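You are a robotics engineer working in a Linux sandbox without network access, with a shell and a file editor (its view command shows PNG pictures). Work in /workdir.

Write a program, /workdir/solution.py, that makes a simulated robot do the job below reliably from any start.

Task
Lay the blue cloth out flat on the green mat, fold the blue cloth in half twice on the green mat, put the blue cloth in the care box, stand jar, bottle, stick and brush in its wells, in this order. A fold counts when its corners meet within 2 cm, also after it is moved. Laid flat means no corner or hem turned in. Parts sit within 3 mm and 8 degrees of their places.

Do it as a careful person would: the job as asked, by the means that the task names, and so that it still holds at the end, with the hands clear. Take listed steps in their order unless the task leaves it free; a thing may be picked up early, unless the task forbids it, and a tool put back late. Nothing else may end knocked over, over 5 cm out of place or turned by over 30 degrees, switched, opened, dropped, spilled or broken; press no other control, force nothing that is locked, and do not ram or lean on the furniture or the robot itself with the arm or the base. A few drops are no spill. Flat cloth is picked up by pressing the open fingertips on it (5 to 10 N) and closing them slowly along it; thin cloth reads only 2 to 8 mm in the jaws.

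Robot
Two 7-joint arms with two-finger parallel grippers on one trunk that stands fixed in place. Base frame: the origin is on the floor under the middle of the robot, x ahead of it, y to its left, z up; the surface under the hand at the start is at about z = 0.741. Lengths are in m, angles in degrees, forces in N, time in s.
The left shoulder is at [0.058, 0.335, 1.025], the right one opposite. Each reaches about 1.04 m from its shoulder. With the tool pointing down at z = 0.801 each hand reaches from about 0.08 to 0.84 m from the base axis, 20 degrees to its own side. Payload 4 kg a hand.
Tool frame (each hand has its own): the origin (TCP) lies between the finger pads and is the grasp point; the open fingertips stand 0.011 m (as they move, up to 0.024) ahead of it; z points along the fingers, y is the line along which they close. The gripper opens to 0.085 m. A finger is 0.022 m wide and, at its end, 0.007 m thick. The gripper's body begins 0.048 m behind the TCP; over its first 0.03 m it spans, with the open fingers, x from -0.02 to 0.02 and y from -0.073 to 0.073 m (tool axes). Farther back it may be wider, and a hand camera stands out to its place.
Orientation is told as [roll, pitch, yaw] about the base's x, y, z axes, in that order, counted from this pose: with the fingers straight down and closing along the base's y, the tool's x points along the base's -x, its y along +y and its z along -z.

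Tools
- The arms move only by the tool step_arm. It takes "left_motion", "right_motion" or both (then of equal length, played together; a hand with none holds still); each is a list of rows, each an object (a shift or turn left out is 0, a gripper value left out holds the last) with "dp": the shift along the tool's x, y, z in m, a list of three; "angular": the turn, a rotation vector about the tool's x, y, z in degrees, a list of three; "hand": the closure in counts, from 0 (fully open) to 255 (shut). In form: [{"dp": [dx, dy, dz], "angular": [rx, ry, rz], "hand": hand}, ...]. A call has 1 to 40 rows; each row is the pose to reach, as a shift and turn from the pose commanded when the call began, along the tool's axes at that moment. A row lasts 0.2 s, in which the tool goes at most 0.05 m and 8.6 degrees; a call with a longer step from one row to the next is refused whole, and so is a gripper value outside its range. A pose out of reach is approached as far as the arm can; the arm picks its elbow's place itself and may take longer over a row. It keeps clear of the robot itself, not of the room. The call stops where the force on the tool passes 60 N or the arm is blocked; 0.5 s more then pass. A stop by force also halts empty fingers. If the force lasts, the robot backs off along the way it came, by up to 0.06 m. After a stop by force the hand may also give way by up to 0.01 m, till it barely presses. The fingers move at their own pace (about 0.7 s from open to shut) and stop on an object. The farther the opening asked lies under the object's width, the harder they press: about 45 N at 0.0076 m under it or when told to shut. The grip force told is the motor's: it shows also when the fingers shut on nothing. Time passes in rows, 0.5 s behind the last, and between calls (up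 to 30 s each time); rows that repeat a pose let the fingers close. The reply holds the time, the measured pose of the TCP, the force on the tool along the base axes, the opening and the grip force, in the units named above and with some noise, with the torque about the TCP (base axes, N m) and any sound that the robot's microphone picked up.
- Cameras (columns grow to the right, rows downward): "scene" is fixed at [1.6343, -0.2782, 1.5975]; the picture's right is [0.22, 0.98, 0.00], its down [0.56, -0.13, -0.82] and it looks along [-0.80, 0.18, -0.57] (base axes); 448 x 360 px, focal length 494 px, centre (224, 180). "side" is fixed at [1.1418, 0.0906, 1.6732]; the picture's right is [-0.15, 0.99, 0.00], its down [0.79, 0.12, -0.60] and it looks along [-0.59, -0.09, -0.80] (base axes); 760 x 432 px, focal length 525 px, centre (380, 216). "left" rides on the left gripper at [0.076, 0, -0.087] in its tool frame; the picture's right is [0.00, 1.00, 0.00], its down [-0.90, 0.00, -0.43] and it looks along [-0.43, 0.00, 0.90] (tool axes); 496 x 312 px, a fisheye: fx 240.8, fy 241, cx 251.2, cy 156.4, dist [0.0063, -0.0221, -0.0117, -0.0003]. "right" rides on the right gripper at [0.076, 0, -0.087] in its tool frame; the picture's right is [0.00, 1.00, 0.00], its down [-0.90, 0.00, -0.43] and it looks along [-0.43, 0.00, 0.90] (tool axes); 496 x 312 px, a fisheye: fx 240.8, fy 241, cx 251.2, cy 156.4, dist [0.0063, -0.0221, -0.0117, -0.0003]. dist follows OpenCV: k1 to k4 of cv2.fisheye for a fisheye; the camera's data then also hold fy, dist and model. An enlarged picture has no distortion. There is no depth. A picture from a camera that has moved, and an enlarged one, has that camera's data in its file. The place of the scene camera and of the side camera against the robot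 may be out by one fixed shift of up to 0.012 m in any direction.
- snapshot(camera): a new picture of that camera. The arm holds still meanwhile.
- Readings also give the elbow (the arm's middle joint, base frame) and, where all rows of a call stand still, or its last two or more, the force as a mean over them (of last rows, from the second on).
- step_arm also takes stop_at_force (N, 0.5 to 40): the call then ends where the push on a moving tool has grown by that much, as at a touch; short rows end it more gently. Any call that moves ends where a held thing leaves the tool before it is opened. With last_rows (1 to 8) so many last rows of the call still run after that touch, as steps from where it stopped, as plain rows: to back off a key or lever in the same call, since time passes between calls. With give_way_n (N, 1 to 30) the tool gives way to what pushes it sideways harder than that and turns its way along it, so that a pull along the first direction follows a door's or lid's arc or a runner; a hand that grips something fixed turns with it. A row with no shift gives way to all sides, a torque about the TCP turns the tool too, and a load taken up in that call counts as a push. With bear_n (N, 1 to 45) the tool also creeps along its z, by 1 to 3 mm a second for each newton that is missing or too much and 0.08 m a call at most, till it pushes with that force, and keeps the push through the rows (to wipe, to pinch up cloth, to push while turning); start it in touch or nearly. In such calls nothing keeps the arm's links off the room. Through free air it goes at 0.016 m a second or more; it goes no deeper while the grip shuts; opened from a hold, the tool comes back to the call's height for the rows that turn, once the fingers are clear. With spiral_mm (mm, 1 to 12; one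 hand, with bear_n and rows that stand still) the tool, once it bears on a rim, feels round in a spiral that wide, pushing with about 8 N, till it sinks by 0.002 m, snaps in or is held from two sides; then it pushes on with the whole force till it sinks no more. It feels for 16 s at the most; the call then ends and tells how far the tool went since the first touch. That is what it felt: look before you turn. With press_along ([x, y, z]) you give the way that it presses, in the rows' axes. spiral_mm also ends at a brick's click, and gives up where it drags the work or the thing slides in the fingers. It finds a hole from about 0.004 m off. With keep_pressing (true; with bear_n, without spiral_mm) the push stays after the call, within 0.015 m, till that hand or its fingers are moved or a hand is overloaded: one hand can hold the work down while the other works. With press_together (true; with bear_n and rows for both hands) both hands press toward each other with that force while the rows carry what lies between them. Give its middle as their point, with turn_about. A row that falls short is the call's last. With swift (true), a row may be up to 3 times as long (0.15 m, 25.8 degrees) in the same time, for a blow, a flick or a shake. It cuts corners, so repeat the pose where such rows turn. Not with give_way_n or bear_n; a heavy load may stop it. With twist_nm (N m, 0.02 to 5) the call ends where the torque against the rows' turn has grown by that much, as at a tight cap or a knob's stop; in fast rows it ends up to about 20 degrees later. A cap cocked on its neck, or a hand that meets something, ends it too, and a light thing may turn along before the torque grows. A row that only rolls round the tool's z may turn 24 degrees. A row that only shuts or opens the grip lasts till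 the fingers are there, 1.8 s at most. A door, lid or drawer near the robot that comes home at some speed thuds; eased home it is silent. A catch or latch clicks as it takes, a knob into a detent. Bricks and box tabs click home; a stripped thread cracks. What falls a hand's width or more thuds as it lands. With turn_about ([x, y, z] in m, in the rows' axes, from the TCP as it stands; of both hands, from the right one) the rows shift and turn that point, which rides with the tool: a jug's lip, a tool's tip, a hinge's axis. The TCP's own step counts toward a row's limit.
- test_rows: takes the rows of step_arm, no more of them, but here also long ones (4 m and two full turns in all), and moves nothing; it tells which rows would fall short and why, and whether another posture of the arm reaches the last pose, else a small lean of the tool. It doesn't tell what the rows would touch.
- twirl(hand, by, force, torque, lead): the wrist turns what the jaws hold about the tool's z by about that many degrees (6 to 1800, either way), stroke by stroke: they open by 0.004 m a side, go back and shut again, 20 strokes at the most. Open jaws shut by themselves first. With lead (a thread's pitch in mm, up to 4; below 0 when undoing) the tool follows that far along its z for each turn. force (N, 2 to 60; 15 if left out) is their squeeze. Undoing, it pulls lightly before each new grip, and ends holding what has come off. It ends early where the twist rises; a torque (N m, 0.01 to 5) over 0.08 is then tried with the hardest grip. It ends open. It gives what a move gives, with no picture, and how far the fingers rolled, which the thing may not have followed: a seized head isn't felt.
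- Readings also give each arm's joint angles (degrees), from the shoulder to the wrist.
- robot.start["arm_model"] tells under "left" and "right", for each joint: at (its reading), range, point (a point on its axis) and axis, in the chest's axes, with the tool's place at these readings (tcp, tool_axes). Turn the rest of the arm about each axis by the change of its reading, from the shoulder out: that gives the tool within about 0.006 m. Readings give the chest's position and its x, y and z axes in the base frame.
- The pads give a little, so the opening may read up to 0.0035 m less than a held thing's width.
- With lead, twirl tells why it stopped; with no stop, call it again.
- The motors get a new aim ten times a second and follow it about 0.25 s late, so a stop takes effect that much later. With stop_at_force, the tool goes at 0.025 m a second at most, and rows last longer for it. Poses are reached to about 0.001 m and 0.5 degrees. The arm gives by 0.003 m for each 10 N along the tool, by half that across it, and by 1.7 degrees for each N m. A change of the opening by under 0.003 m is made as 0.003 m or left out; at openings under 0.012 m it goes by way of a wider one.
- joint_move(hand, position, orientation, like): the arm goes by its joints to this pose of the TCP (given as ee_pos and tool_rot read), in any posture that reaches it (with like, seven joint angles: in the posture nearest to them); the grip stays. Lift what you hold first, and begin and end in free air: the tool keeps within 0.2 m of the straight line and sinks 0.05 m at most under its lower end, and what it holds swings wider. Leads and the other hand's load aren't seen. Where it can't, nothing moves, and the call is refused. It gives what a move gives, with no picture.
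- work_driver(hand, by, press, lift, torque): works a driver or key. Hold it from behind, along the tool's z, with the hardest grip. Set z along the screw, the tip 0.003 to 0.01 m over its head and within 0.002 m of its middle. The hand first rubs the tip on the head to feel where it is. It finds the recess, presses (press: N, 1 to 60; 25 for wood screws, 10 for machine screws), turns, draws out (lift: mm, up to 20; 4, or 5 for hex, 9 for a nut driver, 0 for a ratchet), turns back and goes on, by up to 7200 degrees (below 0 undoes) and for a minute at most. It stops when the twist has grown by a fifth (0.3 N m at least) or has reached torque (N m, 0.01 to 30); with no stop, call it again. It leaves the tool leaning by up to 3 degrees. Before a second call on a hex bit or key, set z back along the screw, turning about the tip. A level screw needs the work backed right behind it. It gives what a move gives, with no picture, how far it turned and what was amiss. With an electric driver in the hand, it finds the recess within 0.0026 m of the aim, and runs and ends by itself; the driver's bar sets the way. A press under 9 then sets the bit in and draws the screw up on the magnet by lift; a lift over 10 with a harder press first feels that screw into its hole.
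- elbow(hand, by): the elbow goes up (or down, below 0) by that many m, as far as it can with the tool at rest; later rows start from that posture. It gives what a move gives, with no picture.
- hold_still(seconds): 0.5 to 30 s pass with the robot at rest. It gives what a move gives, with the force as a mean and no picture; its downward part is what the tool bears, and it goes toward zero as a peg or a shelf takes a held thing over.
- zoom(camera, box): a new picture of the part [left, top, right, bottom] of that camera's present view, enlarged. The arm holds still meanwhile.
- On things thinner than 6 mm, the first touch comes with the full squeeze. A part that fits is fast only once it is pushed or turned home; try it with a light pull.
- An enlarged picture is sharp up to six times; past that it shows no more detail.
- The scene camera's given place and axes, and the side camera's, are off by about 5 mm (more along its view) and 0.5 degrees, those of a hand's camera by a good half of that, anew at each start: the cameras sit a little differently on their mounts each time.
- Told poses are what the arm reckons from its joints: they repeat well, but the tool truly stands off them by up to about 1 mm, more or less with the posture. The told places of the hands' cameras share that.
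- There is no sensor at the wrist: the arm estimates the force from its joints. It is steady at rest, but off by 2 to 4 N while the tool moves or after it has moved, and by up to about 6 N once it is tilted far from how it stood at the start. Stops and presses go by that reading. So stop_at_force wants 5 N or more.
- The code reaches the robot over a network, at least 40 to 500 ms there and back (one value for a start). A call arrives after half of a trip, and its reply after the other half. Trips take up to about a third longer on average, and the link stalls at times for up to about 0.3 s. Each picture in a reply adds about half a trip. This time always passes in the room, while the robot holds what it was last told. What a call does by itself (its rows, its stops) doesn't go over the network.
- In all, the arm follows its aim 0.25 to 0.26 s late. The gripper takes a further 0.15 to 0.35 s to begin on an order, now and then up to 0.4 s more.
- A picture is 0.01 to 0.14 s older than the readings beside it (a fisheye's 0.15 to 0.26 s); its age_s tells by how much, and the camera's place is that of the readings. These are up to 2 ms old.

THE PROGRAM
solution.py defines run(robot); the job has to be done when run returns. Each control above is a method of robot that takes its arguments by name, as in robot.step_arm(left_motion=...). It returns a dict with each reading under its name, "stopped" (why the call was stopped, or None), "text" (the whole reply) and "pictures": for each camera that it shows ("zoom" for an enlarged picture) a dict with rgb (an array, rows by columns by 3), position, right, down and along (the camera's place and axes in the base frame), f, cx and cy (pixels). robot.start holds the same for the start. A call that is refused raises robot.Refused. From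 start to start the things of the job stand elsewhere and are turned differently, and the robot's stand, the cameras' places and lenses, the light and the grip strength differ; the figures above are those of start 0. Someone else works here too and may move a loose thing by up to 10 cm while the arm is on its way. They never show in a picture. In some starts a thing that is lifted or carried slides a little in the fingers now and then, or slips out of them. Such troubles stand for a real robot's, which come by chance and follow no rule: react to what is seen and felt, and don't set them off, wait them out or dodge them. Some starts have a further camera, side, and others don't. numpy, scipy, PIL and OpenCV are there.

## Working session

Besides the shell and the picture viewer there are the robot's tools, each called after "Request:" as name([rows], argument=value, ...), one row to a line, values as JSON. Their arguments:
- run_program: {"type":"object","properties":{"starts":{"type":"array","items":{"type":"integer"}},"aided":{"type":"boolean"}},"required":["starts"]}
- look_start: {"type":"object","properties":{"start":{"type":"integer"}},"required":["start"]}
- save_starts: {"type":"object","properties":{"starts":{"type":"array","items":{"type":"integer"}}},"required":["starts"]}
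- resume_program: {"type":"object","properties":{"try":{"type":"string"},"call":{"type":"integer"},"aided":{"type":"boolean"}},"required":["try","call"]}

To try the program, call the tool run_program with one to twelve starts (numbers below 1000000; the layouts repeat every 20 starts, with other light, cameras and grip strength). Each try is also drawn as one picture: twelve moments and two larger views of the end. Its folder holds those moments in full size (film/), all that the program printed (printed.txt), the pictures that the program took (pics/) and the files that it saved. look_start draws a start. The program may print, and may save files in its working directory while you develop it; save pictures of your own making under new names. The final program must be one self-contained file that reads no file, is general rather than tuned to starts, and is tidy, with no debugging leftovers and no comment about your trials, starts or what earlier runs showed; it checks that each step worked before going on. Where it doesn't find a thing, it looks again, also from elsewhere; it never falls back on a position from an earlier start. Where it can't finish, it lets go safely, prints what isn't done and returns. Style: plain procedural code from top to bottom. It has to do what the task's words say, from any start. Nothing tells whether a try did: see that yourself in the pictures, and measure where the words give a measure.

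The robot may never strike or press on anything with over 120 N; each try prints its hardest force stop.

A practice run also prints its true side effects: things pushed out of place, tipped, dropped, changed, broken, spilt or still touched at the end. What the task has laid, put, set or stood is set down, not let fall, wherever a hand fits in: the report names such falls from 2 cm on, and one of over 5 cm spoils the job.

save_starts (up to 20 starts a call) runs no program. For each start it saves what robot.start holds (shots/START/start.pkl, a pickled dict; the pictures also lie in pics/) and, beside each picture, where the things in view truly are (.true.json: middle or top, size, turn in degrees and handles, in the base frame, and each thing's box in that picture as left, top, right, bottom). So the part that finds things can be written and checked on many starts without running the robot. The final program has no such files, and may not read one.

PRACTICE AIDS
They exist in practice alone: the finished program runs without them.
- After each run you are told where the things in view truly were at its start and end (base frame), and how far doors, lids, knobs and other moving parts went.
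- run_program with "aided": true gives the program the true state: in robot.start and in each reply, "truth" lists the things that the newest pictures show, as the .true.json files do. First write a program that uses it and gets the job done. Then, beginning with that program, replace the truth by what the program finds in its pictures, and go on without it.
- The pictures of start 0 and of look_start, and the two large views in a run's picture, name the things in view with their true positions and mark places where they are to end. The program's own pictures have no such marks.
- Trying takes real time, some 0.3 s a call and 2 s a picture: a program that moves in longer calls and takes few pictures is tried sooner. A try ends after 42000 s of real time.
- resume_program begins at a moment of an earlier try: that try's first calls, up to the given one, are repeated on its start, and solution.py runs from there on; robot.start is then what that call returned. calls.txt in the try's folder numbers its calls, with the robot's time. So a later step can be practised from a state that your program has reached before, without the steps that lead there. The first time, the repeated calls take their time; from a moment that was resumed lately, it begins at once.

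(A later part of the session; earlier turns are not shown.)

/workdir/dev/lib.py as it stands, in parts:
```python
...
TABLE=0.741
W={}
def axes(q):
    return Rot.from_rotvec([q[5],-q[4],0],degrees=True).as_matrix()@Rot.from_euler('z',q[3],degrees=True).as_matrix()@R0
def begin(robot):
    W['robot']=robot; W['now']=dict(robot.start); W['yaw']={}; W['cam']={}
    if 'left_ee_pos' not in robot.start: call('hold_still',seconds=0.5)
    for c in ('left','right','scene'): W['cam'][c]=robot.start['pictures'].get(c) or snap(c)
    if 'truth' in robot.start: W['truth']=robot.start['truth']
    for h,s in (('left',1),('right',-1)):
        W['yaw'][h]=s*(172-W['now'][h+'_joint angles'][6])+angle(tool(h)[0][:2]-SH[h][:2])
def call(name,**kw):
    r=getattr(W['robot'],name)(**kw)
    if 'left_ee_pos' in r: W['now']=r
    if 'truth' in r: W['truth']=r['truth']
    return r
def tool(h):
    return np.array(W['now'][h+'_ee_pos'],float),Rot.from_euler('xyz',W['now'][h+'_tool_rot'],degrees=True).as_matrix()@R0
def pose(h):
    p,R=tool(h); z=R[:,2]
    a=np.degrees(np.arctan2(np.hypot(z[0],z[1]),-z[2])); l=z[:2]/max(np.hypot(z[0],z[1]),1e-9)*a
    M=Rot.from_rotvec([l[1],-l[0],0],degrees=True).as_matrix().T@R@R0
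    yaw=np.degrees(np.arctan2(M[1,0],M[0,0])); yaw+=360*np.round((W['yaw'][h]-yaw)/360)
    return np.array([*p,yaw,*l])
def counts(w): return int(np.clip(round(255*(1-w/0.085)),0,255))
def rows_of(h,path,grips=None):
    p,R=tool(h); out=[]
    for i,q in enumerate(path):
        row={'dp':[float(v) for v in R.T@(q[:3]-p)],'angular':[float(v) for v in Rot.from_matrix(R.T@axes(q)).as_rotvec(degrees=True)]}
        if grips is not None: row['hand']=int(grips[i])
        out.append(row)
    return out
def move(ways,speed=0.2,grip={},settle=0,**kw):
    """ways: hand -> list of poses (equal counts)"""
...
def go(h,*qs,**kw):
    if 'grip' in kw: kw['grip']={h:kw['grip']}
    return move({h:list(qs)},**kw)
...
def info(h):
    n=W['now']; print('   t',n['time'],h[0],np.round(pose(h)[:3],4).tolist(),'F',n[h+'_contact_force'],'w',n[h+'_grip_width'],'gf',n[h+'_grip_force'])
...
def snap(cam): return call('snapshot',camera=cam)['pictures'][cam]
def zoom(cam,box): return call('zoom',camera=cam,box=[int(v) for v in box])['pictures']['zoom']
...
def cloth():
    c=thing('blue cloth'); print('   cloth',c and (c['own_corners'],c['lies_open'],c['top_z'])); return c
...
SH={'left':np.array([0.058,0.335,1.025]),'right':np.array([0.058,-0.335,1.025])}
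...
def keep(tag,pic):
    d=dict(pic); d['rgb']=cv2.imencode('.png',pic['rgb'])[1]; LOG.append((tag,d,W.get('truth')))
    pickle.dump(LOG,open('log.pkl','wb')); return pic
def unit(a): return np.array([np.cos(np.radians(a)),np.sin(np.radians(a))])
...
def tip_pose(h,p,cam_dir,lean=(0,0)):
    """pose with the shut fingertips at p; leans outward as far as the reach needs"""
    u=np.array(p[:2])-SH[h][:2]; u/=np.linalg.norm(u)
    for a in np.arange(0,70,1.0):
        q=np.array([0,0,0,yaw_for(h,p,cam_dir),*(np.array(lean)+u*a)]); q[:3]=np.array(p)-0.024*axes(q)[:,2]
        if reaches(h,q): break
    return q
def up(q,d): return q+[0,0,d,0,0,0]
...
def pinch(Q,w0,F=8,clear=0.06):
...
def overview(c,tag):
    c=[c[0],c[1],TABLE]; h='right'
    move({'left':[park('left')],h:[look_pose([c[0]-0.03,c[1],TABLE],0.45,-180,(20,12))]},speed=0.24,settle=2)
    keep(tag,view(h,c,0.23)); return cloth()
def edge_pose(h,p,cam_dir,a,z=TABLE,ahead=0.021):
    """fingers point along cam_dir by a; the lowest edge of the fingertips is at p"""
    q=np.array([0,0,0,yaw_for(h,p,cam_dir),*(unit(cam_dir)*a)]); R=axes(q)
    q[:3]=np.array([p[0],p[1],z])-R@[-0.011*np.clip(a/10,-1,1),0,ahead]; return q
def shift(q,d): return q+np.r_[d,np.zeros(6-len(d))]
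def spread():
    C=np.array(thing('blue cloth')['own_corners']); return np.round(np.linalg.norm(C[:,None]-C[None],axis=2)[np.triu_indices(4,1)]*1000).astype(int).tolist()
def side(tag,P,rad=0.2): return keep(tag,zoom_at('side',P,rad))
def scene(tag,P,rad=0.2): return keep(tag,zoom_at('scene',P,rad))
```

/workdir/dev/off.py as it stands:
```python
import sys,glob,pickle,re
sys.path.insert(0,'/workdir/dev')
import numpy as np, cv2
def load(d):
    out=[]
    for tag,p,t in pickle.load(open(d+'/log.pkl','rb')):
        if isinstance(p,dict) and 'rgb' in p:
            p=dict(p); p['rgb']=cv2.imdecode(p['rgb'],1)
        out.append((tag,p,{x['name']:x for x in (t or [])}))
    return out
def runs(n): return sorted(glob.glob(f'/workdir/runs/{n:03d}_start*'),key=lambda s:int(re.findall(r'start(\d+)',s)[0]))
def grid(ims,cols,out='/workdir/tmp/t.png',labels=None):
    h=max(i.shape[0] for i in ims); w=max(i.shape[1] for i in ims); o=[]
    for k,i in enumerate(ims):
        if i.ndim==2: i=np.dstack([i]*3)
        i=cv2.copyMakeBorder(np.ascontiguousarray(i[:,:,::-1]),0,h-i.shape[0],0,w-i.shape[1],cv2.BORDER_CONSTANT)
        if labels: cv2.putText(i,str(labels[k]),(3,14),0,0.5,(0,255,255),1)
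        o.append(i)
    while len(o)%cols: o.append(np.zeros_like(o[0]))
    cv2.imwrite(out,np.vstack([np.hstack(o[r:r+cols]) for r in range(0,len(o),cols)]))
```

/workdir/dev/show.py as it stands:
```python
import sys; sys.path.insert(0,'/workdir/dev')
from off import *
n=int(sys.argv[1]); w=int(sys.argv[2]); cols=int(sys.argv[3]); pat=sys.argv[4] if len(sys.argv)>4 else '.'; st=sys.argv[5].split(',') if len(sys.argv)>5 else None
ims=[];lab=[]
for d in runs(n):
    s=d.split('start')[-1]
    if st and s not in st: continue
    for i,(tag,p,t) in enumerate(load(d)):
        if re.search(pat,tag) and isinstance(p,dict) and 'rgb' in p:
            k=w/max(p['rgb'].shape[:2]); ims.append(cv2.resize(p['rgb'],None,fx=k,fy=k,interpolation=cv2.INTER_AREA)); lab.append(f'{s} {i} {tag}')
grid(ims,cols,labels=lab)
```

View /workdir/tmp/t.png

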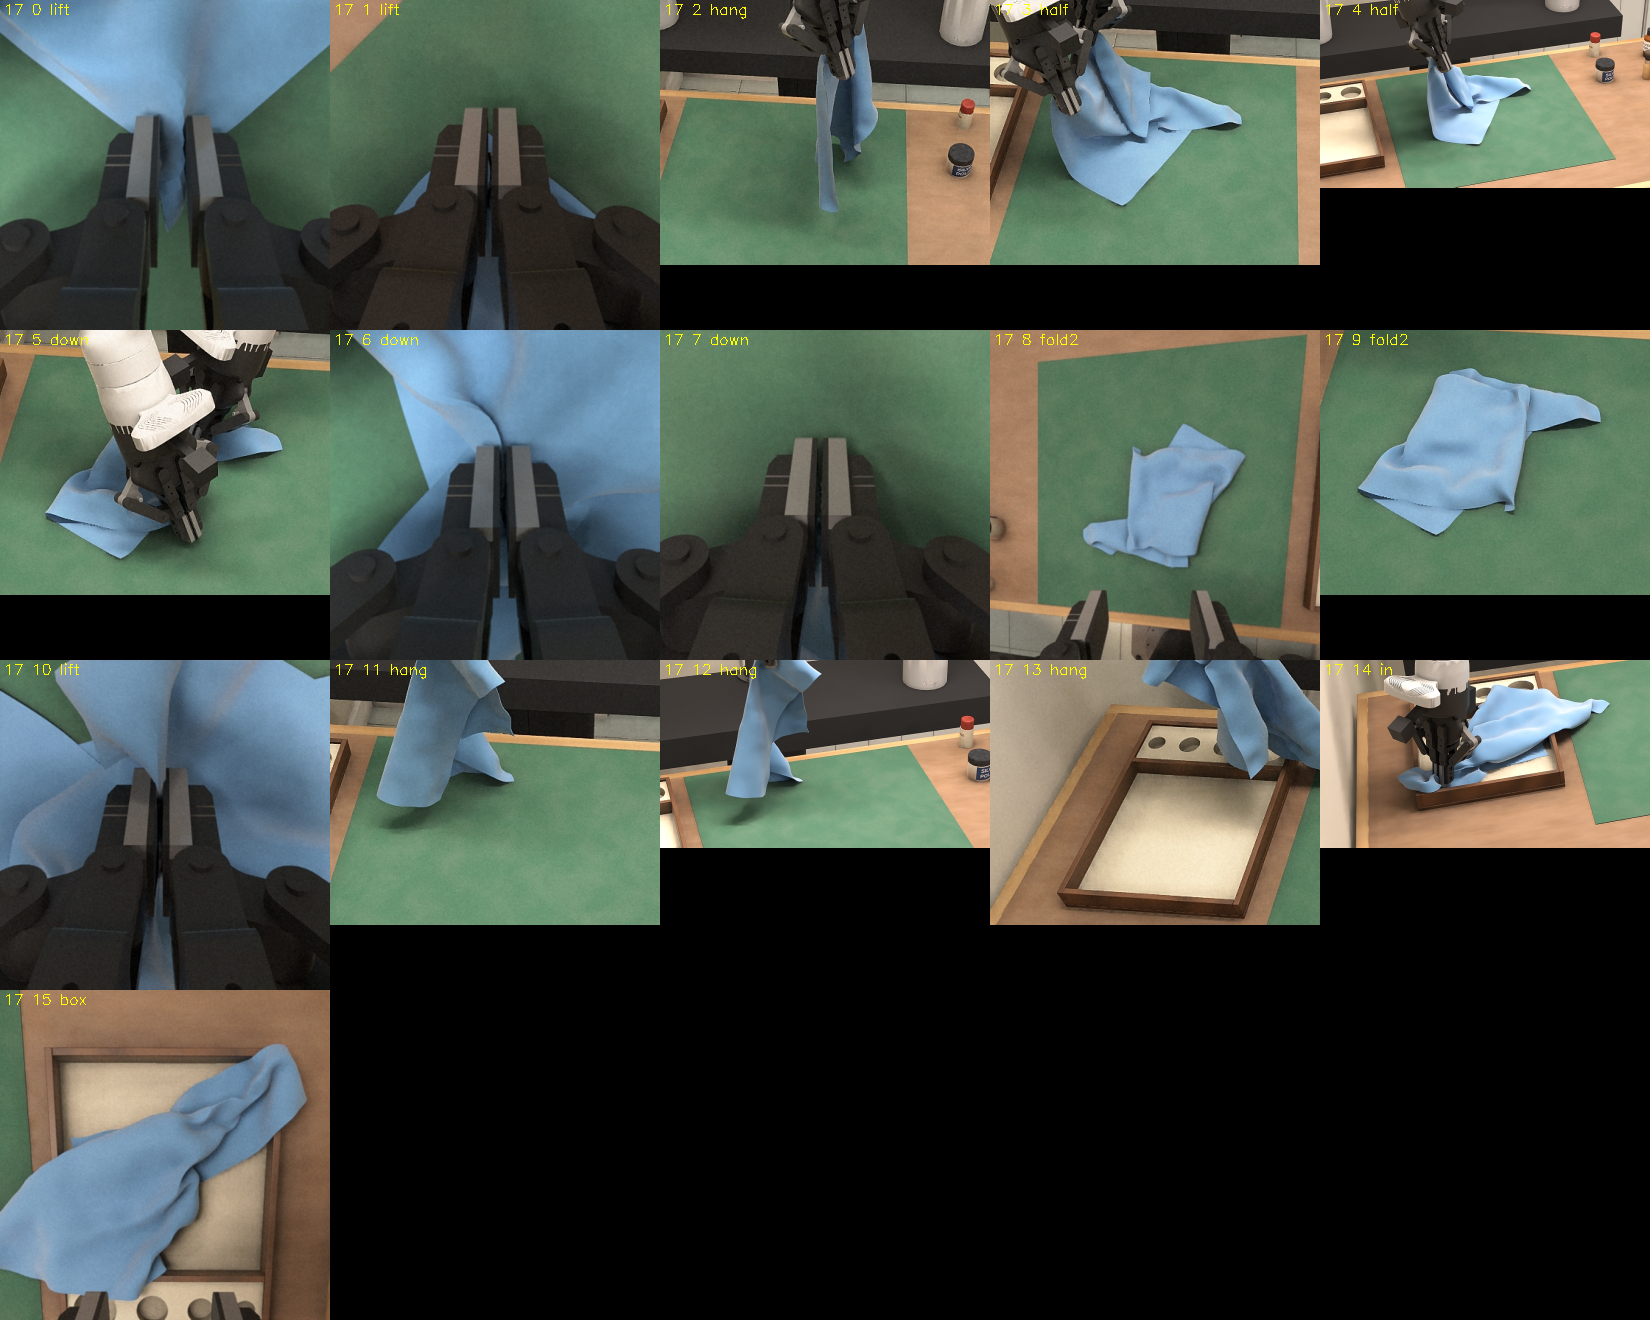

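```bash
cd /workdir
python3 - <<'EOF'
import json
for k in range(20):
    t={x['name']:x for x in json.load(open(f'shots/{k}/pics/000_side.true.json'))['things']}
    t.update({x['name']:x for x in json.load(open(f'shots/{k}/pics/000_scene.true.json'))['things']})
    m=t['green mat']['top']; c=t['blue cloth']['own_corners']
    print(k,m[:2],[[round(p[0]-m[0],3),round(p[1]-m[1],3),round(p[2]-.741,3)] for p in c])
EOF
cat > dev/e10.py <<'EOF'
def run(robot):
    begin(robot); L='left'; R='right'; H=[L,R]; W['pic_side']=snap('side'); C=np.array(cloth()['own_corners'])[:,:2]
    y0=C[:,1].mean(); xc=0.43; xh=0.584
    ql=edge_pose(L,[xc+0.004,y0],0,20); qr=edge_pose(R,[xh-0.03,y0],0,0,z=TABLE+0.003)
    move({L:[up(ql,0.12)],R:[shift(qr,[0.03,-0.1,0.2])]},grip={L:0.04,R:0.06})
    if not pinch({L:ql},0.04): return
    go(L,shift(ql,[0.005,0,0.06]),speed=0.1,settle=1); side('tent',[0.5,0,0.77],0.17); scene('tent',[0.5,0,0.77],0.17); cloth()
    go(R,up(qr,0.1),qr,speed=0.12,settle=1); keep('open',zoom(R,[170,120,330,280])); keep('open',zoom(L,[150,60,350,260]))
    call('step_arm',right_motion=[{'hand':counts(w),'dp':[0.0003*(i%2),0,0]} for i,w in enumerate([0.05,0.04,0.03,0.02,0.013,0,0,0,0])]); info(R)
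    keep('shut',zoom(L,[150,60,350,260]))
    a=pose(L); b=pose(R)
    def way(*pts): return {L:[tip_pose(L,[xc+0.012,y0+y,TABLE+z],0,(20*(1-k),35*k)) for y,z,k in pts],R:[tip_pose(R,[xh-0.03,y0+y,TABLE+z],0,(0,35*k)) for y,z,k in pts]}
    move(way((0,0.08,0),(0,0.18,0)),speed=0.1,settle=2); info(L); info(R); cloth(); side('hang',[0.5,0,0.85],0.15); scene('hang',[0.5,0,0.85],0.15)
    n=0.135
    move(way((0.04,0.17,0),(-0.01,n-0.012,0),(-n*0.6,n*0.55,0.5),(-n+0.02,0.035,1),(-n-0.008,0.015,1)),speed=0.1,settle=1); scene('down',[0.5,-0.06,0.78],0.15)
    move({h:[pose(h)] for h in H},grip={h:0.022 for h in H},settle=2)
    move({h:[shift(pose(h),[0,-0.04,0.02]),shift(pose(h),[0,-0.05,0.08,0,0,-35])] for h in H},speed=0.1)
    overview([0.51,-0.05],'fold2'); print(spread()); scene('fold2',[0.5,-0.05,0.75],0.13)
EOF
cat dev/lib.py dev/e10.py > solution.py
```

```text
0 [0.61, 0.0] [[0.051, 0.288, 0.0], [0.153, 0.268, 0.0], [0.3, 0.366, 0.0], [0.148, 0.218, 0.0]]
1 [0.61, 0.05] [[0.027, 0.307, 0.0], [0.127, 0.291, 0.0], [0.267, 0.356, 0.0], [0.116, 0.222, 0.0]]
2 [0.56, -0.1] [[0.015, 0.331, 0.0], [0.103, 0.301, -0.001], [0.283, 0.329, 0.0], [0.093, 0.222, 0.0]]
3 [0.56, -0.05] [[-0.025, 0.287, 0.002], [0.081, 0.261, 0.0], [0.223, 0.275, 0.0], [0.066, 0.155, 0.001]]
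4 [0.61, -0.1] [[0.022, 0.33, 0.0], [0.105, 0.262, 0.0], [0.286, 0.326, 0.0], [0.11, 0.246, 0.0]]
5 [0.51, -0.1] [[0.052, 0.306, 0.0], [0.144, 0.279, -0.001], [0.295, 0.267, 0.0], [0.128, 0.185, 0.001]]
6 [0.56, -0.1] [[-0.011, 0.27, 0.002], [0.09, 0.278, 0.0], [0.258, 0.354, 0.0], [0.082, 0.22, 0.0]]
7 [0.61, -0.05] [[-0.016, 0.307, 0.0], [0.066, 0.277, -0.001], [0.231, 0.328, 0.0], [0.069, 0.227, 0.0]]
8 [0.51, -0.15] [[0.038, 0.298, 0.0], [0.134, 0.259, 0.0], [0.281, 0.327, 0.0], [0.113, 0.193, 0.001]]
9 [0.61, -0.15] [[0.015, 0.336, 0.0], [0.103, 0.317, -0.001], [0.261, 0.273, 0.0], [0.097, 0.211, 0.002]]
10 [0.71, -0.1] [[0.017, 0.324, 0.0], [0.1, 0.27, 0.0], [0.262, 0.224, 0.0], [0.066, 0.223, 0.0]]
11 [0.56, -0.05] [[0.026, 0.27, 0.0], [0.117, 0.234, 0.0], [0.285, 0.25, 0.0], [0.096, 0.189, 0.002]]
12 [0.61, 0.0] [[-0.012, 0.373, 0.0], [0.081, 0.337, -0.001], [0.251, 0.322, 0.0], [0.062, 0.295, 0.0]]
13 [0.61, 0.0] [[0.047, 0.335, 0.007], [0.114, 0.258, -0.001], [0.296, 0.21, 0.0], [0.063, 0.228, 0.003]]
14 [0.66, -0.1] [[0.024, 0.287, 0.0], [0.097, 0.234, 0.0], [0.284, 0.211, 0.0], [0.08, 0.218, 0.014]]
15 [0.51, 0.0] [[0.036, 0.298, 0.0], [0.134, 0.286, 0.0], [0.306, 0.35, 0.0], [0.13, 0.222, 0.0]]
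16 [0.51, -0.05] [[0.025, 0.365, 0.0], [0.121, 0.318, 0.0], [0.259, 0.277, 0.0], [0.066, 0.31, 0.027]]
17 [0.51, 0.0] [[-0.009, 0.291, 0.0], [0.088, 0.26, 0.0], [0.25, 0.239, 0.0], [0.071, 0.205, 0.001]]
18 [0.56, -0.1] [[-0.007, 0.374, 0.0], [0.09, 0.344, 0.0], [0.236, 0.406, 0.0], [0.108, 0.253, 0.0]]
19 [0.66, 0.0] [[0.038, 0.295, 0.0], [0.12, 0.246, 0.0], [0.295, 0.207, 0.0], [0.106, 0.155, 0.002]]
```

Request:
resume_program(try="008_start17", call=52, aided=true)

```text
start 17: the program ran to its end; ended at 153 s after 28 calls; force stops 0; side effects: none; picture: runs/012_start17/film.png
truly, at the start (base frame, m): blue cloth middle [0.613, 0.265, 0.759], its own corners [[0.501, 0.291, 0.741], [0.598, 0.26, 0.741], [0.76, 0.239, 0.741], [0.581, 0.205, 0.742]], 25% lying open; green mat top [0.51, 0.0, 0.741], turned -90.0 degrees; care box top [0.515, -0.345, 0.746], turned -90.0 degrees; polish jar middle [0.437, 0.299, 0.763], turned 124.0 degrees; dip bottle middle [0.368, 0.442, 0.777], turned 24.0 degrees; rouge stick middle [0.33, 0.316, 0.769], turned -4.0 degrees; dusting brush middle [0.459, 0.394, 0.777], turned 49.0 degrees; walnut care box middle [0.48, -0.345, 0.755], turned -90.0 degrees
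truly, at the end (base frame, m): blue cloth middle [0.48, -0.074, 0.752], its own corners [[0.493, -0.031, 0.742], [0.457, 0.035, 0.742], [0.57, -0.011, 0.742], [0.54, -0.062, 0.763]], 30% lying open; green mat top [0.51, 0.0, 0.741], turned -90.0 degrees; care box top [0.515, -0.345, 0.746], turned -90.0 degrees; polish jar middle [0.437, 0.299, 0.763], turned 124.0 degrees; dip bottle middle [0.368, 0.442, 0.777], turned 24.0 degrees; rouge stick middle [0.33, 0.316, 0.769], turned -4.0 degrees; dusting brush middle [0.459, 0.394, 0.777], turned 49.0 degrees; walnut care box middle [0.48, -0.345, 0.755], turned -90.0 degrees
   cloth ([[0.584, -0.16, 0.742], [0.585, 0.158, 0.742], [0.584, 0.16, 0.742], [0.58, -0.144, 0.743]], 0.53, 0.751)
  pinch 5.2 [0.7672] [(0.004, 5.1)] [(0.004, 5.5)]
   cloth ([[0.561, -0.144, 0.742], [0.564, 0.144, 0.742], [0.561, 0.146, 0.742], [0.558, -0.128, 0.744]], 0.44, 0.814)
   t 135.3 r [0.5548, 0.004, 0.7683] F [-0.9, 0.0, 4.9] w 0.0103 gf 36.7
   t 138.8 l [0.4344, 0.0042, 0.9438] F [1.1, -0.1, 0.3] w 0.004 gf 4.7
   t 138.8 r [0.5533, 0.0031, 0.9421] F [-2.0, 0.9, 0.0] w 0.0089 gf 32.0
   cloth ([[0.496, -0.037, 0.742], [0.463, 0.039, 0.742], [0.565, 0.001, 0.796], [0.567, -0.012, 0.819]], 0.11, 0.953)
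  move: None {'left hand out of reach, approached as far as the arm can': 'row 3 (row 3: joint 4 at its end (1 is at the shoulder); short by 0.007 m and 0.0 degrees)'}
   cloth ([[0.493, -0.031, 0.742], [0.457, 0.035, 0.742], [0.57, -0.011, 0.742], [0.54, -0.062, 0.763]], 0.3, 0.774)
[75, 80, 60, 122, 129, 63]
```

```bash
cd /workdir; python3 dev/show.py 12 330 5
```

```text
(no output)
```

View /workdir/tmp/t.png

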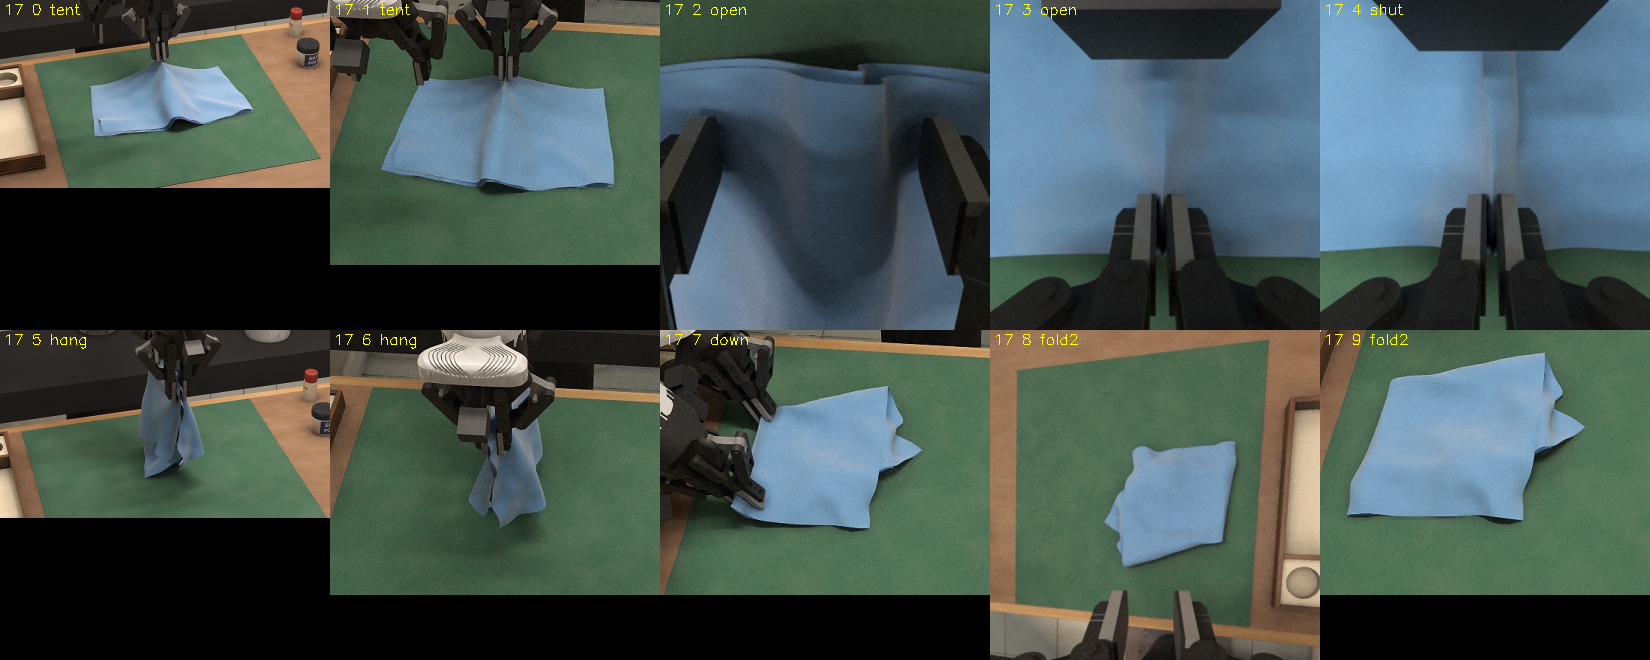

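```bash
cd /workdir; cat > dev/e11.py <<'EOF'
def run(robot):
    begin(robot); L='left'; R='right'; H=[L,R]; W['pic_side']=snap('side'); C=np.array(cloth()['own_corners'])[:,:2]
    y0=C[:,1].mean(); xc=0.43; xh=0.584
    qo=edge_pose(R,[xc+0.004,y0],0,25)
    move({R:[up(qo,0.12)],L:[[0.56,0.15,0.98,180,0,0]]},grip={R:0.04,L:0.075})
    if not pinch({R:qo},0.04): return
    go(R,shift(qo,[-0.005,0,0.085]),speed=0.1,settle=1); side('tent',[0.5,0,0.77],0.17); C=np.array(cloth()['own_corners'])
    xg=C[:,0].mean()-0.03; qh=tip_pose(L,[xg,y0,TABLE+0.008],0,(-10,0))
    go(L,up(qh,0.12),qh,speed=0.12,settle=1); keep('open',zoom(L,[170,120,330,280]))
    call('step_arm',left_motion=[{'hand':counts(w),'dp':[0.0003*(i%2),0,0]} for i,w in enumerate([0.06,0.045,0.03,0.02,0.013,0,0,0,0])]); info(L)
    keep('shut',zoom(L,[170,120,330,280])); side('shut',[0.52,0,0.78],0.1)
    a=pose(R)[:3]+axes(pose(R))[:,2]*0.024; b=pose(L)[:3]+axes(pose(L))[:,2]*0.024; half=np.linalg.norm(a-b)/2-0.001; print('half',half)
    def at(c,z,th,k=0):
        e=unit(th); d=unit(th+90)
        return {R:tip_pose(R,[*(c-e*half),TABLE+z],th,e*20-d*35*k),L:tip_pose(L,[*(c+e*half),TABLE+z],th,-e*10-d*35*k)}
    def way(*pts): return {h:[at(*p)[h] for p in pts] for h in H}
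    c=(a+b)[:2]/2
    move(way((c,0.09,0),(c,0.18,0)),speed=0.1,settle=2); info(L); info(R); cloth(); side('hang',[0.5,0,0.85],0.13)
    f=np.array([0.62,-0.06]); d=unit(180); n=0.135
    move(way((f-d*0.04,0.18,90)),speed=0.1,settle=2); scene('hang',[*f,0.85],0.13); cloth()
    move(way((f+d*0.01,n-0.012,90,0),(f+d*n*0.6,n*0.55,90,0.5),(f+d*(n-0.02),0.035,90,1),(f+d*(n+0.008),0.015,90,1)),speed=0.1,settle=1); scene('down',[0.55,-0.06,0.78],0.15)
    move({h:[pose(h)] for h in H},grip={h:0.022 for h in H},settle=2)
    move({h:[shift(pose(h),[-0.04,0,0.02]),shift(pose(h),[-0.05,0,0.08])] for h in H},speed=0.1)
    overview([0.55,-0.05],'fold2'); print(spread()); scene('fold2',[0.55,-0.05,0.75],0.13)
EOF
cat dev/lib.py dev/e11.py > solution.py
```

```text
(no output)
```

Request:
resume_program(try="008_start17", call=52, aided=true)

```text
start 17: the program ran to its end; ended at 166 s after 28 calls; force stops 0; side effects: none; picture: runs/013_start17/film.png
truly, at the start (base frame, m): blue cloth middle [0.613, 0.265, 0.759], its own corners [[0.501, 0.291, 0.741], [0.598, 0.26, 0.741], [0.76, 0.239, 0.741], [0.581, 0.205, 0.742]], 25% lying open; green mat top [0.51, 0.0, 0.741], turned -90.0 degrees; care box top [0.515, -0.345, 0.746], turned -90.0 degrees; polish jar middle [0.437, 0.299, 0.763], turned 124.0 degrees; dip bottle middle [0.368, 0.442, 0.777], turned 24.0 degrees; rouge stick middle [0.33, 0.316, 0.769], turned -4.0 degrees; dusting brush middle [0.459, 0.394, 0.777], turned 49.0 degrees; walnut care box middle [0.48, -0.345, 0.755], turned -90.0 degrees
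truly, at the end (base frame, m): blue cloth middle [0.556, -0.075, 0.759], its own corners [[0.557, -0.093, 0.742], [0.635, -0.043, 0.742], [0.583, 0.005, 0.747], [0.601, -0.023, 0.742]], 28% lying open; green mat top [0.51, 0.0, 0.741], turned -90.0 degrees; care box top [0.515, -0.345, 0.746], turned -90.0 degrees; polish jar middle [0.437, 0.299, 0.763], turned 124.0 degrees; dip bottle middle [0.368, 0.442, 0.777], turned 24.0 degrees; rouge stick middle [0.33, 0.316, 0.769], turned -4.0 degrees; dusting brush middle [0.459, 0.394, 0.777], turned 49.0 degrees; walnut care box middle [0.48, -0.345, 0.755], turned -90.0 degrees
   cloth ([[0.584, -0.16, 0.742], [0.585, 0.158, 0.742], [0.584, 0.16, 0.742], [0.58, -0.144, 0.743]], 0.53, 0.751)
  pinch 5.1 [0.7678] [(0.0053, 5.5)] [(0.0016, 36.3)]
   cloth ([[0.557, -0.15, 0.742], [0.531, 0.148, 0.742], [0.523, 0.148, 0.742], [0.552, -0.133, 0.744]], 0.41, 0.829)
   t 144.0 l [0.5149, 0.0036, 0.7726] F [0.9, -0.4, 1.2] w 0.0019 gf 36.6
half 0.05185921221810095
   t 147.7 l [0.5309, 0.0032, 0.9448] F [-1.8, -0.7, 0.0] w 0.0019 gf 36.1
   t 147.7 r [0.416, 0.0041, 0.9443] F [2.0, -0.1, 0.5] w 0.0016 gf 37.0
   cloth ([[0.513, -0.079, 0.742], [0.476, 0.058, 0.742], [0.543, 0.004, 0.81], [0.514, 0.017, 0.787]], 0.15, 0.949)
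   cloth ([[0.578, -0.085, 0.742], [0.61, -0.053, 0.742], [0.662, 0.004, 0.809], [0.664, -0.015, 0.783]], 0.14, 0.948)
  move: None {'right hand out of reach, approached as far as the arm can': 'row 3 (row 3: joint 4 at its end (1 is at the shoulder); short by 0.013 m and 0.0 degrees)'}
   cloth ([[0.557, -0.093, 0.742], [0.635, -0.043, 0.742], [0.583, 0.005, 0.747], [0.601, -0.023, 0.742]], 0.28, 0.797)
[93, 102, 83, 71, 39, 34]
```

```bash
cd /workdir; python3 dev/show.py 13 330 5
```

```text
(no output)
```

View /workdir/tmp/t.png

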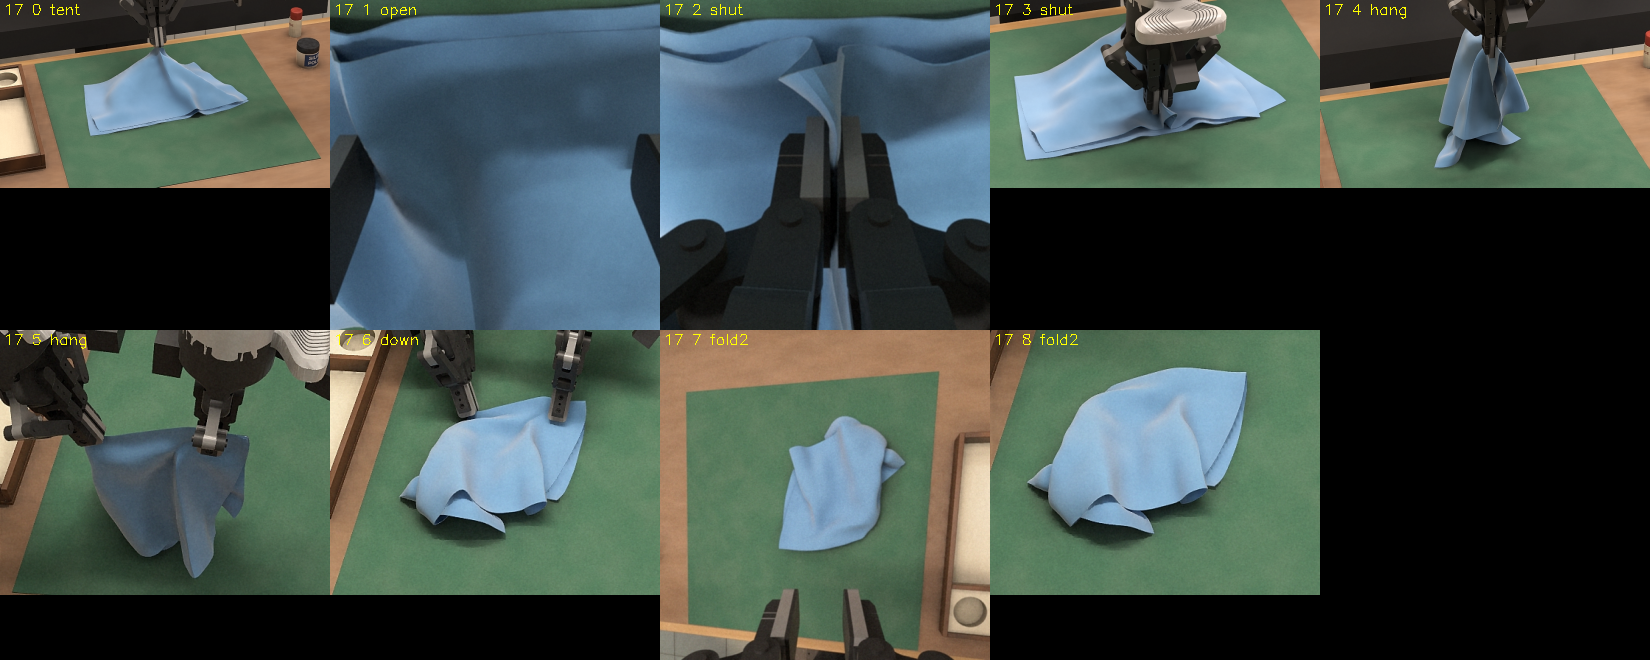

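```bash
cd /workdir
cat runs/009_start17/printed.txt; python3 dev/show.py 9 300 5
```

```text
   cloth ([[0.584, -0.16, 0.742], [0.585, 0.158, 0.742], [0.584, 0.16, 0.742], [0.58, -0.144, 0.743]], 0.53, 0.751)
A [0.7661 0.7666] [(0.0036, 4.1), (0.0024, 36.8)] [(0.0019, 36.3), (0.0024, 36.7)] [[0.567, -0.148, 0.742], [0.583, 0.135, 0.742], [0.588, 0.13, 0.742], [0.566, -0.128, 0.743]]
B [0.7615 0.7617] [(0.0084, 17.1), (0.0029, 37.1)] [(0.0053, 5.7), (0.0024, 37.0)] [[0.569, -0.152, 0.742], [0.592, 0.115, 0.742], [0.592, 0.103, 0.742], [0.555, -0.103, 0.743]]
C [0.7632 0.7633] [(0.0024, 6.8), (0.0036, 5.7)] [(0.0019, 6.3), (0.0019, 37.0)] [[0.556, -0.151, 0.77], [0.591, 0.116, 0.742], [0.571, 0.147, 0.757], [0.534, -0.109, 0.814]]
D [0.7604 0.7596] [(0.0029, 16.9), (0.0032, 6.6)] [(0.0029, 16.2), (0.0032, 5.6)] [[0.575, -0.159, 0.789], [0.576, 0.125, 0.777], [0.585, 0.134, 0.777], [0.553, -0.139, 0.807]]
   cloth ([[0.577, -0.166, 0.751], [0.593, 0.127, 0.742], [0.586, 0.135, 0.742], [0.567, -0.15, 0.748]], 0.46, 0.771)
```

View /workdir/tmp/t.png

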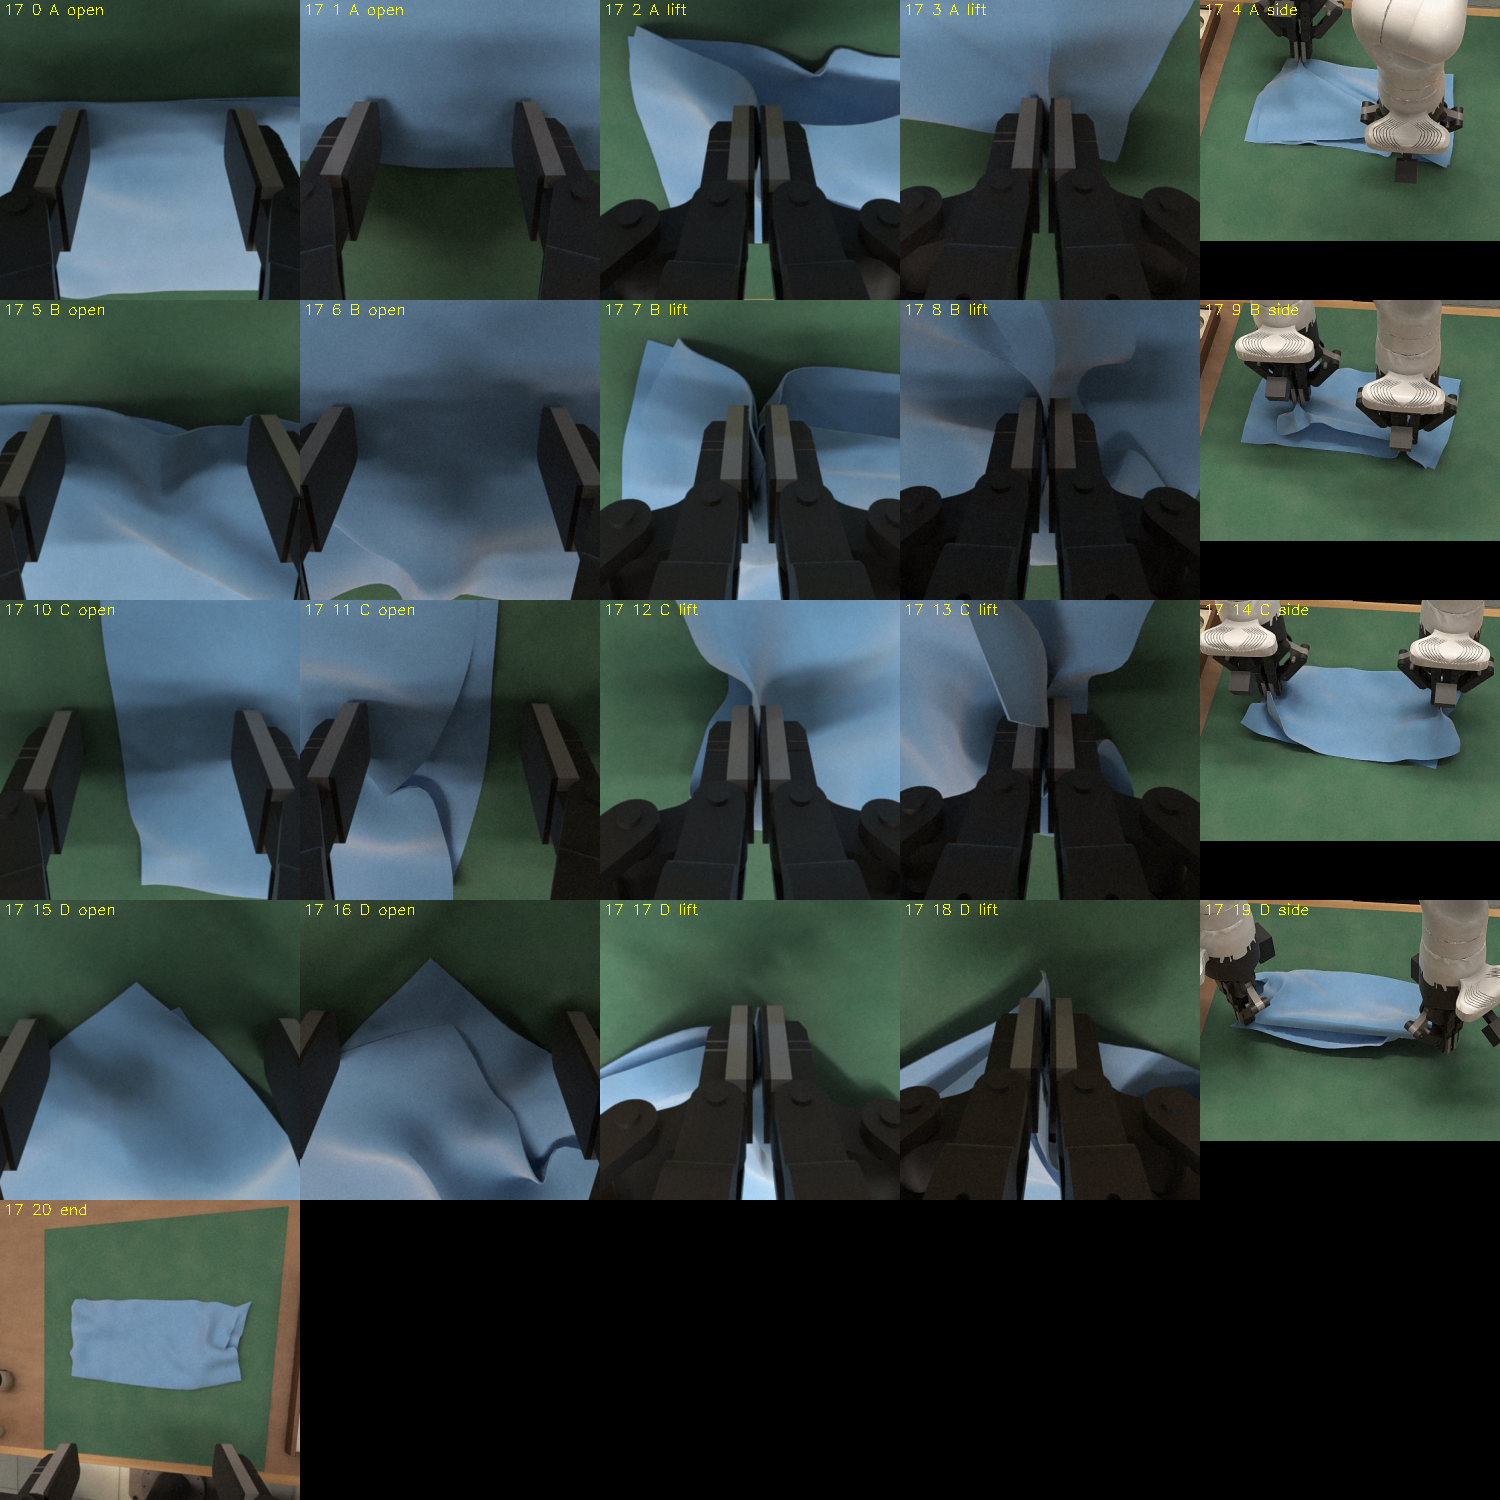

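```bash
cd /workdir; cat >> dev/lib.py <<'EOF'
def land(Q,w0,F=8,clear=0.06):
    move({h:[up(Q[h],clear),up(Q[h],0.006)] for h in Q},speed=0.2,grip={h:w0 for h in Q})
    call('step_arm',**{h+'_motion':[{}]*3 for h in Q},bear_n=F)
def gather(hs,w0,F=8):
    g=np.linspace(counts(w0),counts(0.013),int(w0/0.008))[1:].tolist()+[255]*4
    call('step_arm',**{h+'_motion':[{'hand':int(v),'dp':[0.0005*(i%2==0),0,0]} for i,v in enumerate(g)] for h in hs},bear_n=F)
    print('  gather',[(W['now'][h+'_grip_width'],W['now'][h+'_grip_force']) for h in hs])
def tip(h): p,R=tool(h); return p+R[:,2]*0.024
def reaches(h,q,far=0.715):
    wr=q[:3]-0.3095*axes(q)[:,2]; return np.linalg.norm(wr-SH[h])<far
EOF
cat > dev/e12.py <<'EOF'
def run(robot):
    begin(robot); L='left'; R='right'; H=[L,R]; W['pic_side']=snap('side'); C=np.array(cloth()['own_corners'])[:,:2]
    y0=C[:,1].mean(); xc=0.43; xh=0.584
    qs=edge_pose(R,[xc+0.04,y0],0,22); qh=edge_pose(L,[xh-0.003,y0],0,-12); w0=0.05
    move({R:[up(qs,0.10)],L:[up(qh,0.12)]},grip={R:w0,L:w0})
    land({R:qs},w0,F=5,clear=0.02)
    call('step_arm',right_motion=rows_of(R,[shift(pose(R),[-0.004*k,0]) for k in (1,2,3,3)]),bear_n=5); info(R); cloth()
    go(L,up(qh,0.03)); keep('ledge',zoom(L,[170,120,330,280]))
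    land({L:qh},w0,clear=0.02); keep('ledge',zoom(L,[170,120,330,280]))
    qo=edge_pose(R,[xc-0.003,y0],0,22)
    go(R,up(pose(R),0.015),speed=0.1); land({R:qo},w0,clear=0.02); cloth(); keep('ledge',zoom(L,[170,120,330,280])); keep('crease',zoom(R,[170,120,330,280]))
    gather(H,w0)
    a=tip(R); b=tip(L); half=np.linalg.norm((a-b)[:2])/2-0.001; print('half',half)
    def at(c,z,th,k=0):
        e=unit(th); d=unit(th+90)
        return {R:tip_pose(R,[*(c-e*half),TABLE+z],th,e*(22-12*k)-d*30*k),L:tip_pose(L,[*(c+e*half),TABLE+z],th,-e*12-d*30*k)}
    def way(*pts): return {h:[at(*p)[h] for p in pts] for h in H}
    c=(a+b)[:2]/2
    move(way((c,0.05,0)),speed=0.1,settle=1); side('lift',[0.5,0,0.78],0.17); keep('lift',zoom(L,[170,120,330,280])); C=cloth()['own_corners']; info(L); info(R)
    if C[1][1]>0.145: return
    move(way((c,0.17,0)),speed=0.1,settle=1); side('hang',[0.5,0,0.85],0.13)
    f=np.array([0.66,-0.06]); d=unit(180); n=0.13
    move(way((f-d*0.03,0.17,90)),speed=0.1,settle=2); scene('hang',[*f,0.85],0.13); cloth()
    move(way((f+d*0.01,n-0.012,90,0),(f+d*n*0.6,n*0.55,90,0.5),(f+d*(n-0.02),0.035,90,1),(f+d*(n+0.008),0.015,90,1)),speed=0.1,settle=1); scene('down',[0.59,-0.06,0.78],0.15)
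    move({h:[pose(h)] for h in H},grip={h:0.022 for h in H},settle=2)
    move({h:[shift(pose(h),[-0.04,0,0.02]),shift(pose(h),[-0.04,0,0.08])] for h in H},speed=0.1)
    overview([0.58,-0.05],'fold2'); print(spread()); scene('fold2',[0.58,-0.05,0.75],0.13)
EOF
cat dev/lib.py dev/e12.py > solution.py
```

```text
(no output)
```

Request:
resume_program(try="008_start17", call=52, aided=true)

```text
start 17: the program ran to its end; ended at 153 s after 34 calls; force stops 0; side effects: none; picture: runs/014_start17/film.png
truly, at the start (base frame, m): blue cloth middle [0.613, 0.265, 0.759], its own corners [[0.501, 0.291, 0.741], [0.598, 0.26, 0.741], [0.76, 0.239, 0.741], [0.581, 0.205, 0.742]], 25% lying open; green mat top [0.51, 0.0, 0.741], turned -90.0 degrees; care box top [0.515, -0.345, 0.746], turned -90.0 degrees; polish jar middle [0.437, 0.299, 0.763], turned 124.0 degrees; dip bottle middle [0.368, 0.442, 0.777], turned 24.0 degrees; rouge stick middle [0.33, 0.316, 0.769], turned -4.0 degrees; dusting brush middle [0.459, 0.394, 0.777], turned 49.0 degrees; walnut care box middle [0.48, -0.345, 0.755], turned -90.0 degrees
truly, at the end (base frame, m): blue cloth middle [0.587, -0.063, 0.748], its own corners [[0.672, 0.009, 0.742], [0.671, -0.007, 0.742], [0.652, 0.011, 0.743], [0.645, 0.017, 0.742]], 26% lying open; green mat top [0.51, 0.0, 0.741], turned -90.0 degrees; care box top [0.515, -0.345, 0.746], turned -90.0 degrees; polish jar middle [0.437, 0.299, 0.763], turned 124.0 degrees; dip bottle middle [0.368, 0.442, 0.777], turned 24.0 degrees; rouge stick middle [0.33, 0.316, 0.769], turned -4.0 degrees; dusting brush middle [0.459, 0.394, 0.777], turned 49.0 degrees; walnut care box middle [0.48, -0.345, 0.755], turned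 -90.0 degrees
   cloth ([[0.584, -0.16, 0.742], [0.585, 0.158, 0.742], [0.584, 0.16, 0.742], [0.58, -0.144, 0.743]], 0.53, 0.751)
   t 113.1 r [0.4673, 0.0036, 0.7666] F [3.4, 0.5, 7.2] w 0.0504 gf 1.1
   cloth ([[0.582, -0.156, 0.742], [0.584, 0.155, 0.742], [0.583, 0.156, 0.743], [0.578, -0.141, 0.744]], 0.5, 0.751)
   cloth ([[0.582, -0.156, 0.742], [0.584, 0.155, 0.742], [0.582, 0.156, 0.742], [0.578, -0.141, 0.744]], 0.5, 0.751)
  gather [(0.0029, 5.3), (0.0043, 12.5)]
half 0.06157015814092903
   cloth ([[0.585, -0.13, 0.742], [0.572, 0.135, 0.742], [0.571, 0.135, 0.743], [0.586, -0.103, 0.743]], 0.42, 0.804)
   t 132.5 l [0.5723, 0.0047, 0.8101] F [2.1, -0.6, 1.5] w 0.0029 gf 4.5
   t 132.5 r [0.434, 0.0016, 0.8078] F [-0.5, 1.1, 0.7] w 0.0019 gf 3.8
   cloth ([[0.709, 0.009, 0.758], [0.677, 0.002, 0.757], [0.68, 0.016, 0.772], [0.706, 0.005, 0.79]], 0.09, 0.928)
   cloth ([[0.672, 0.009, 0.742], [0.671, -0.007, 0.742], [0.652, 0.011, 0.743], [0.645, 0.017, 0.742]], 0.26, 0.773)
[16, 20, 28, 26, 35, 9]
```

```bash
cd /workdir; python3 dev/show.py 14 300 6
```

```text
(no output)
```

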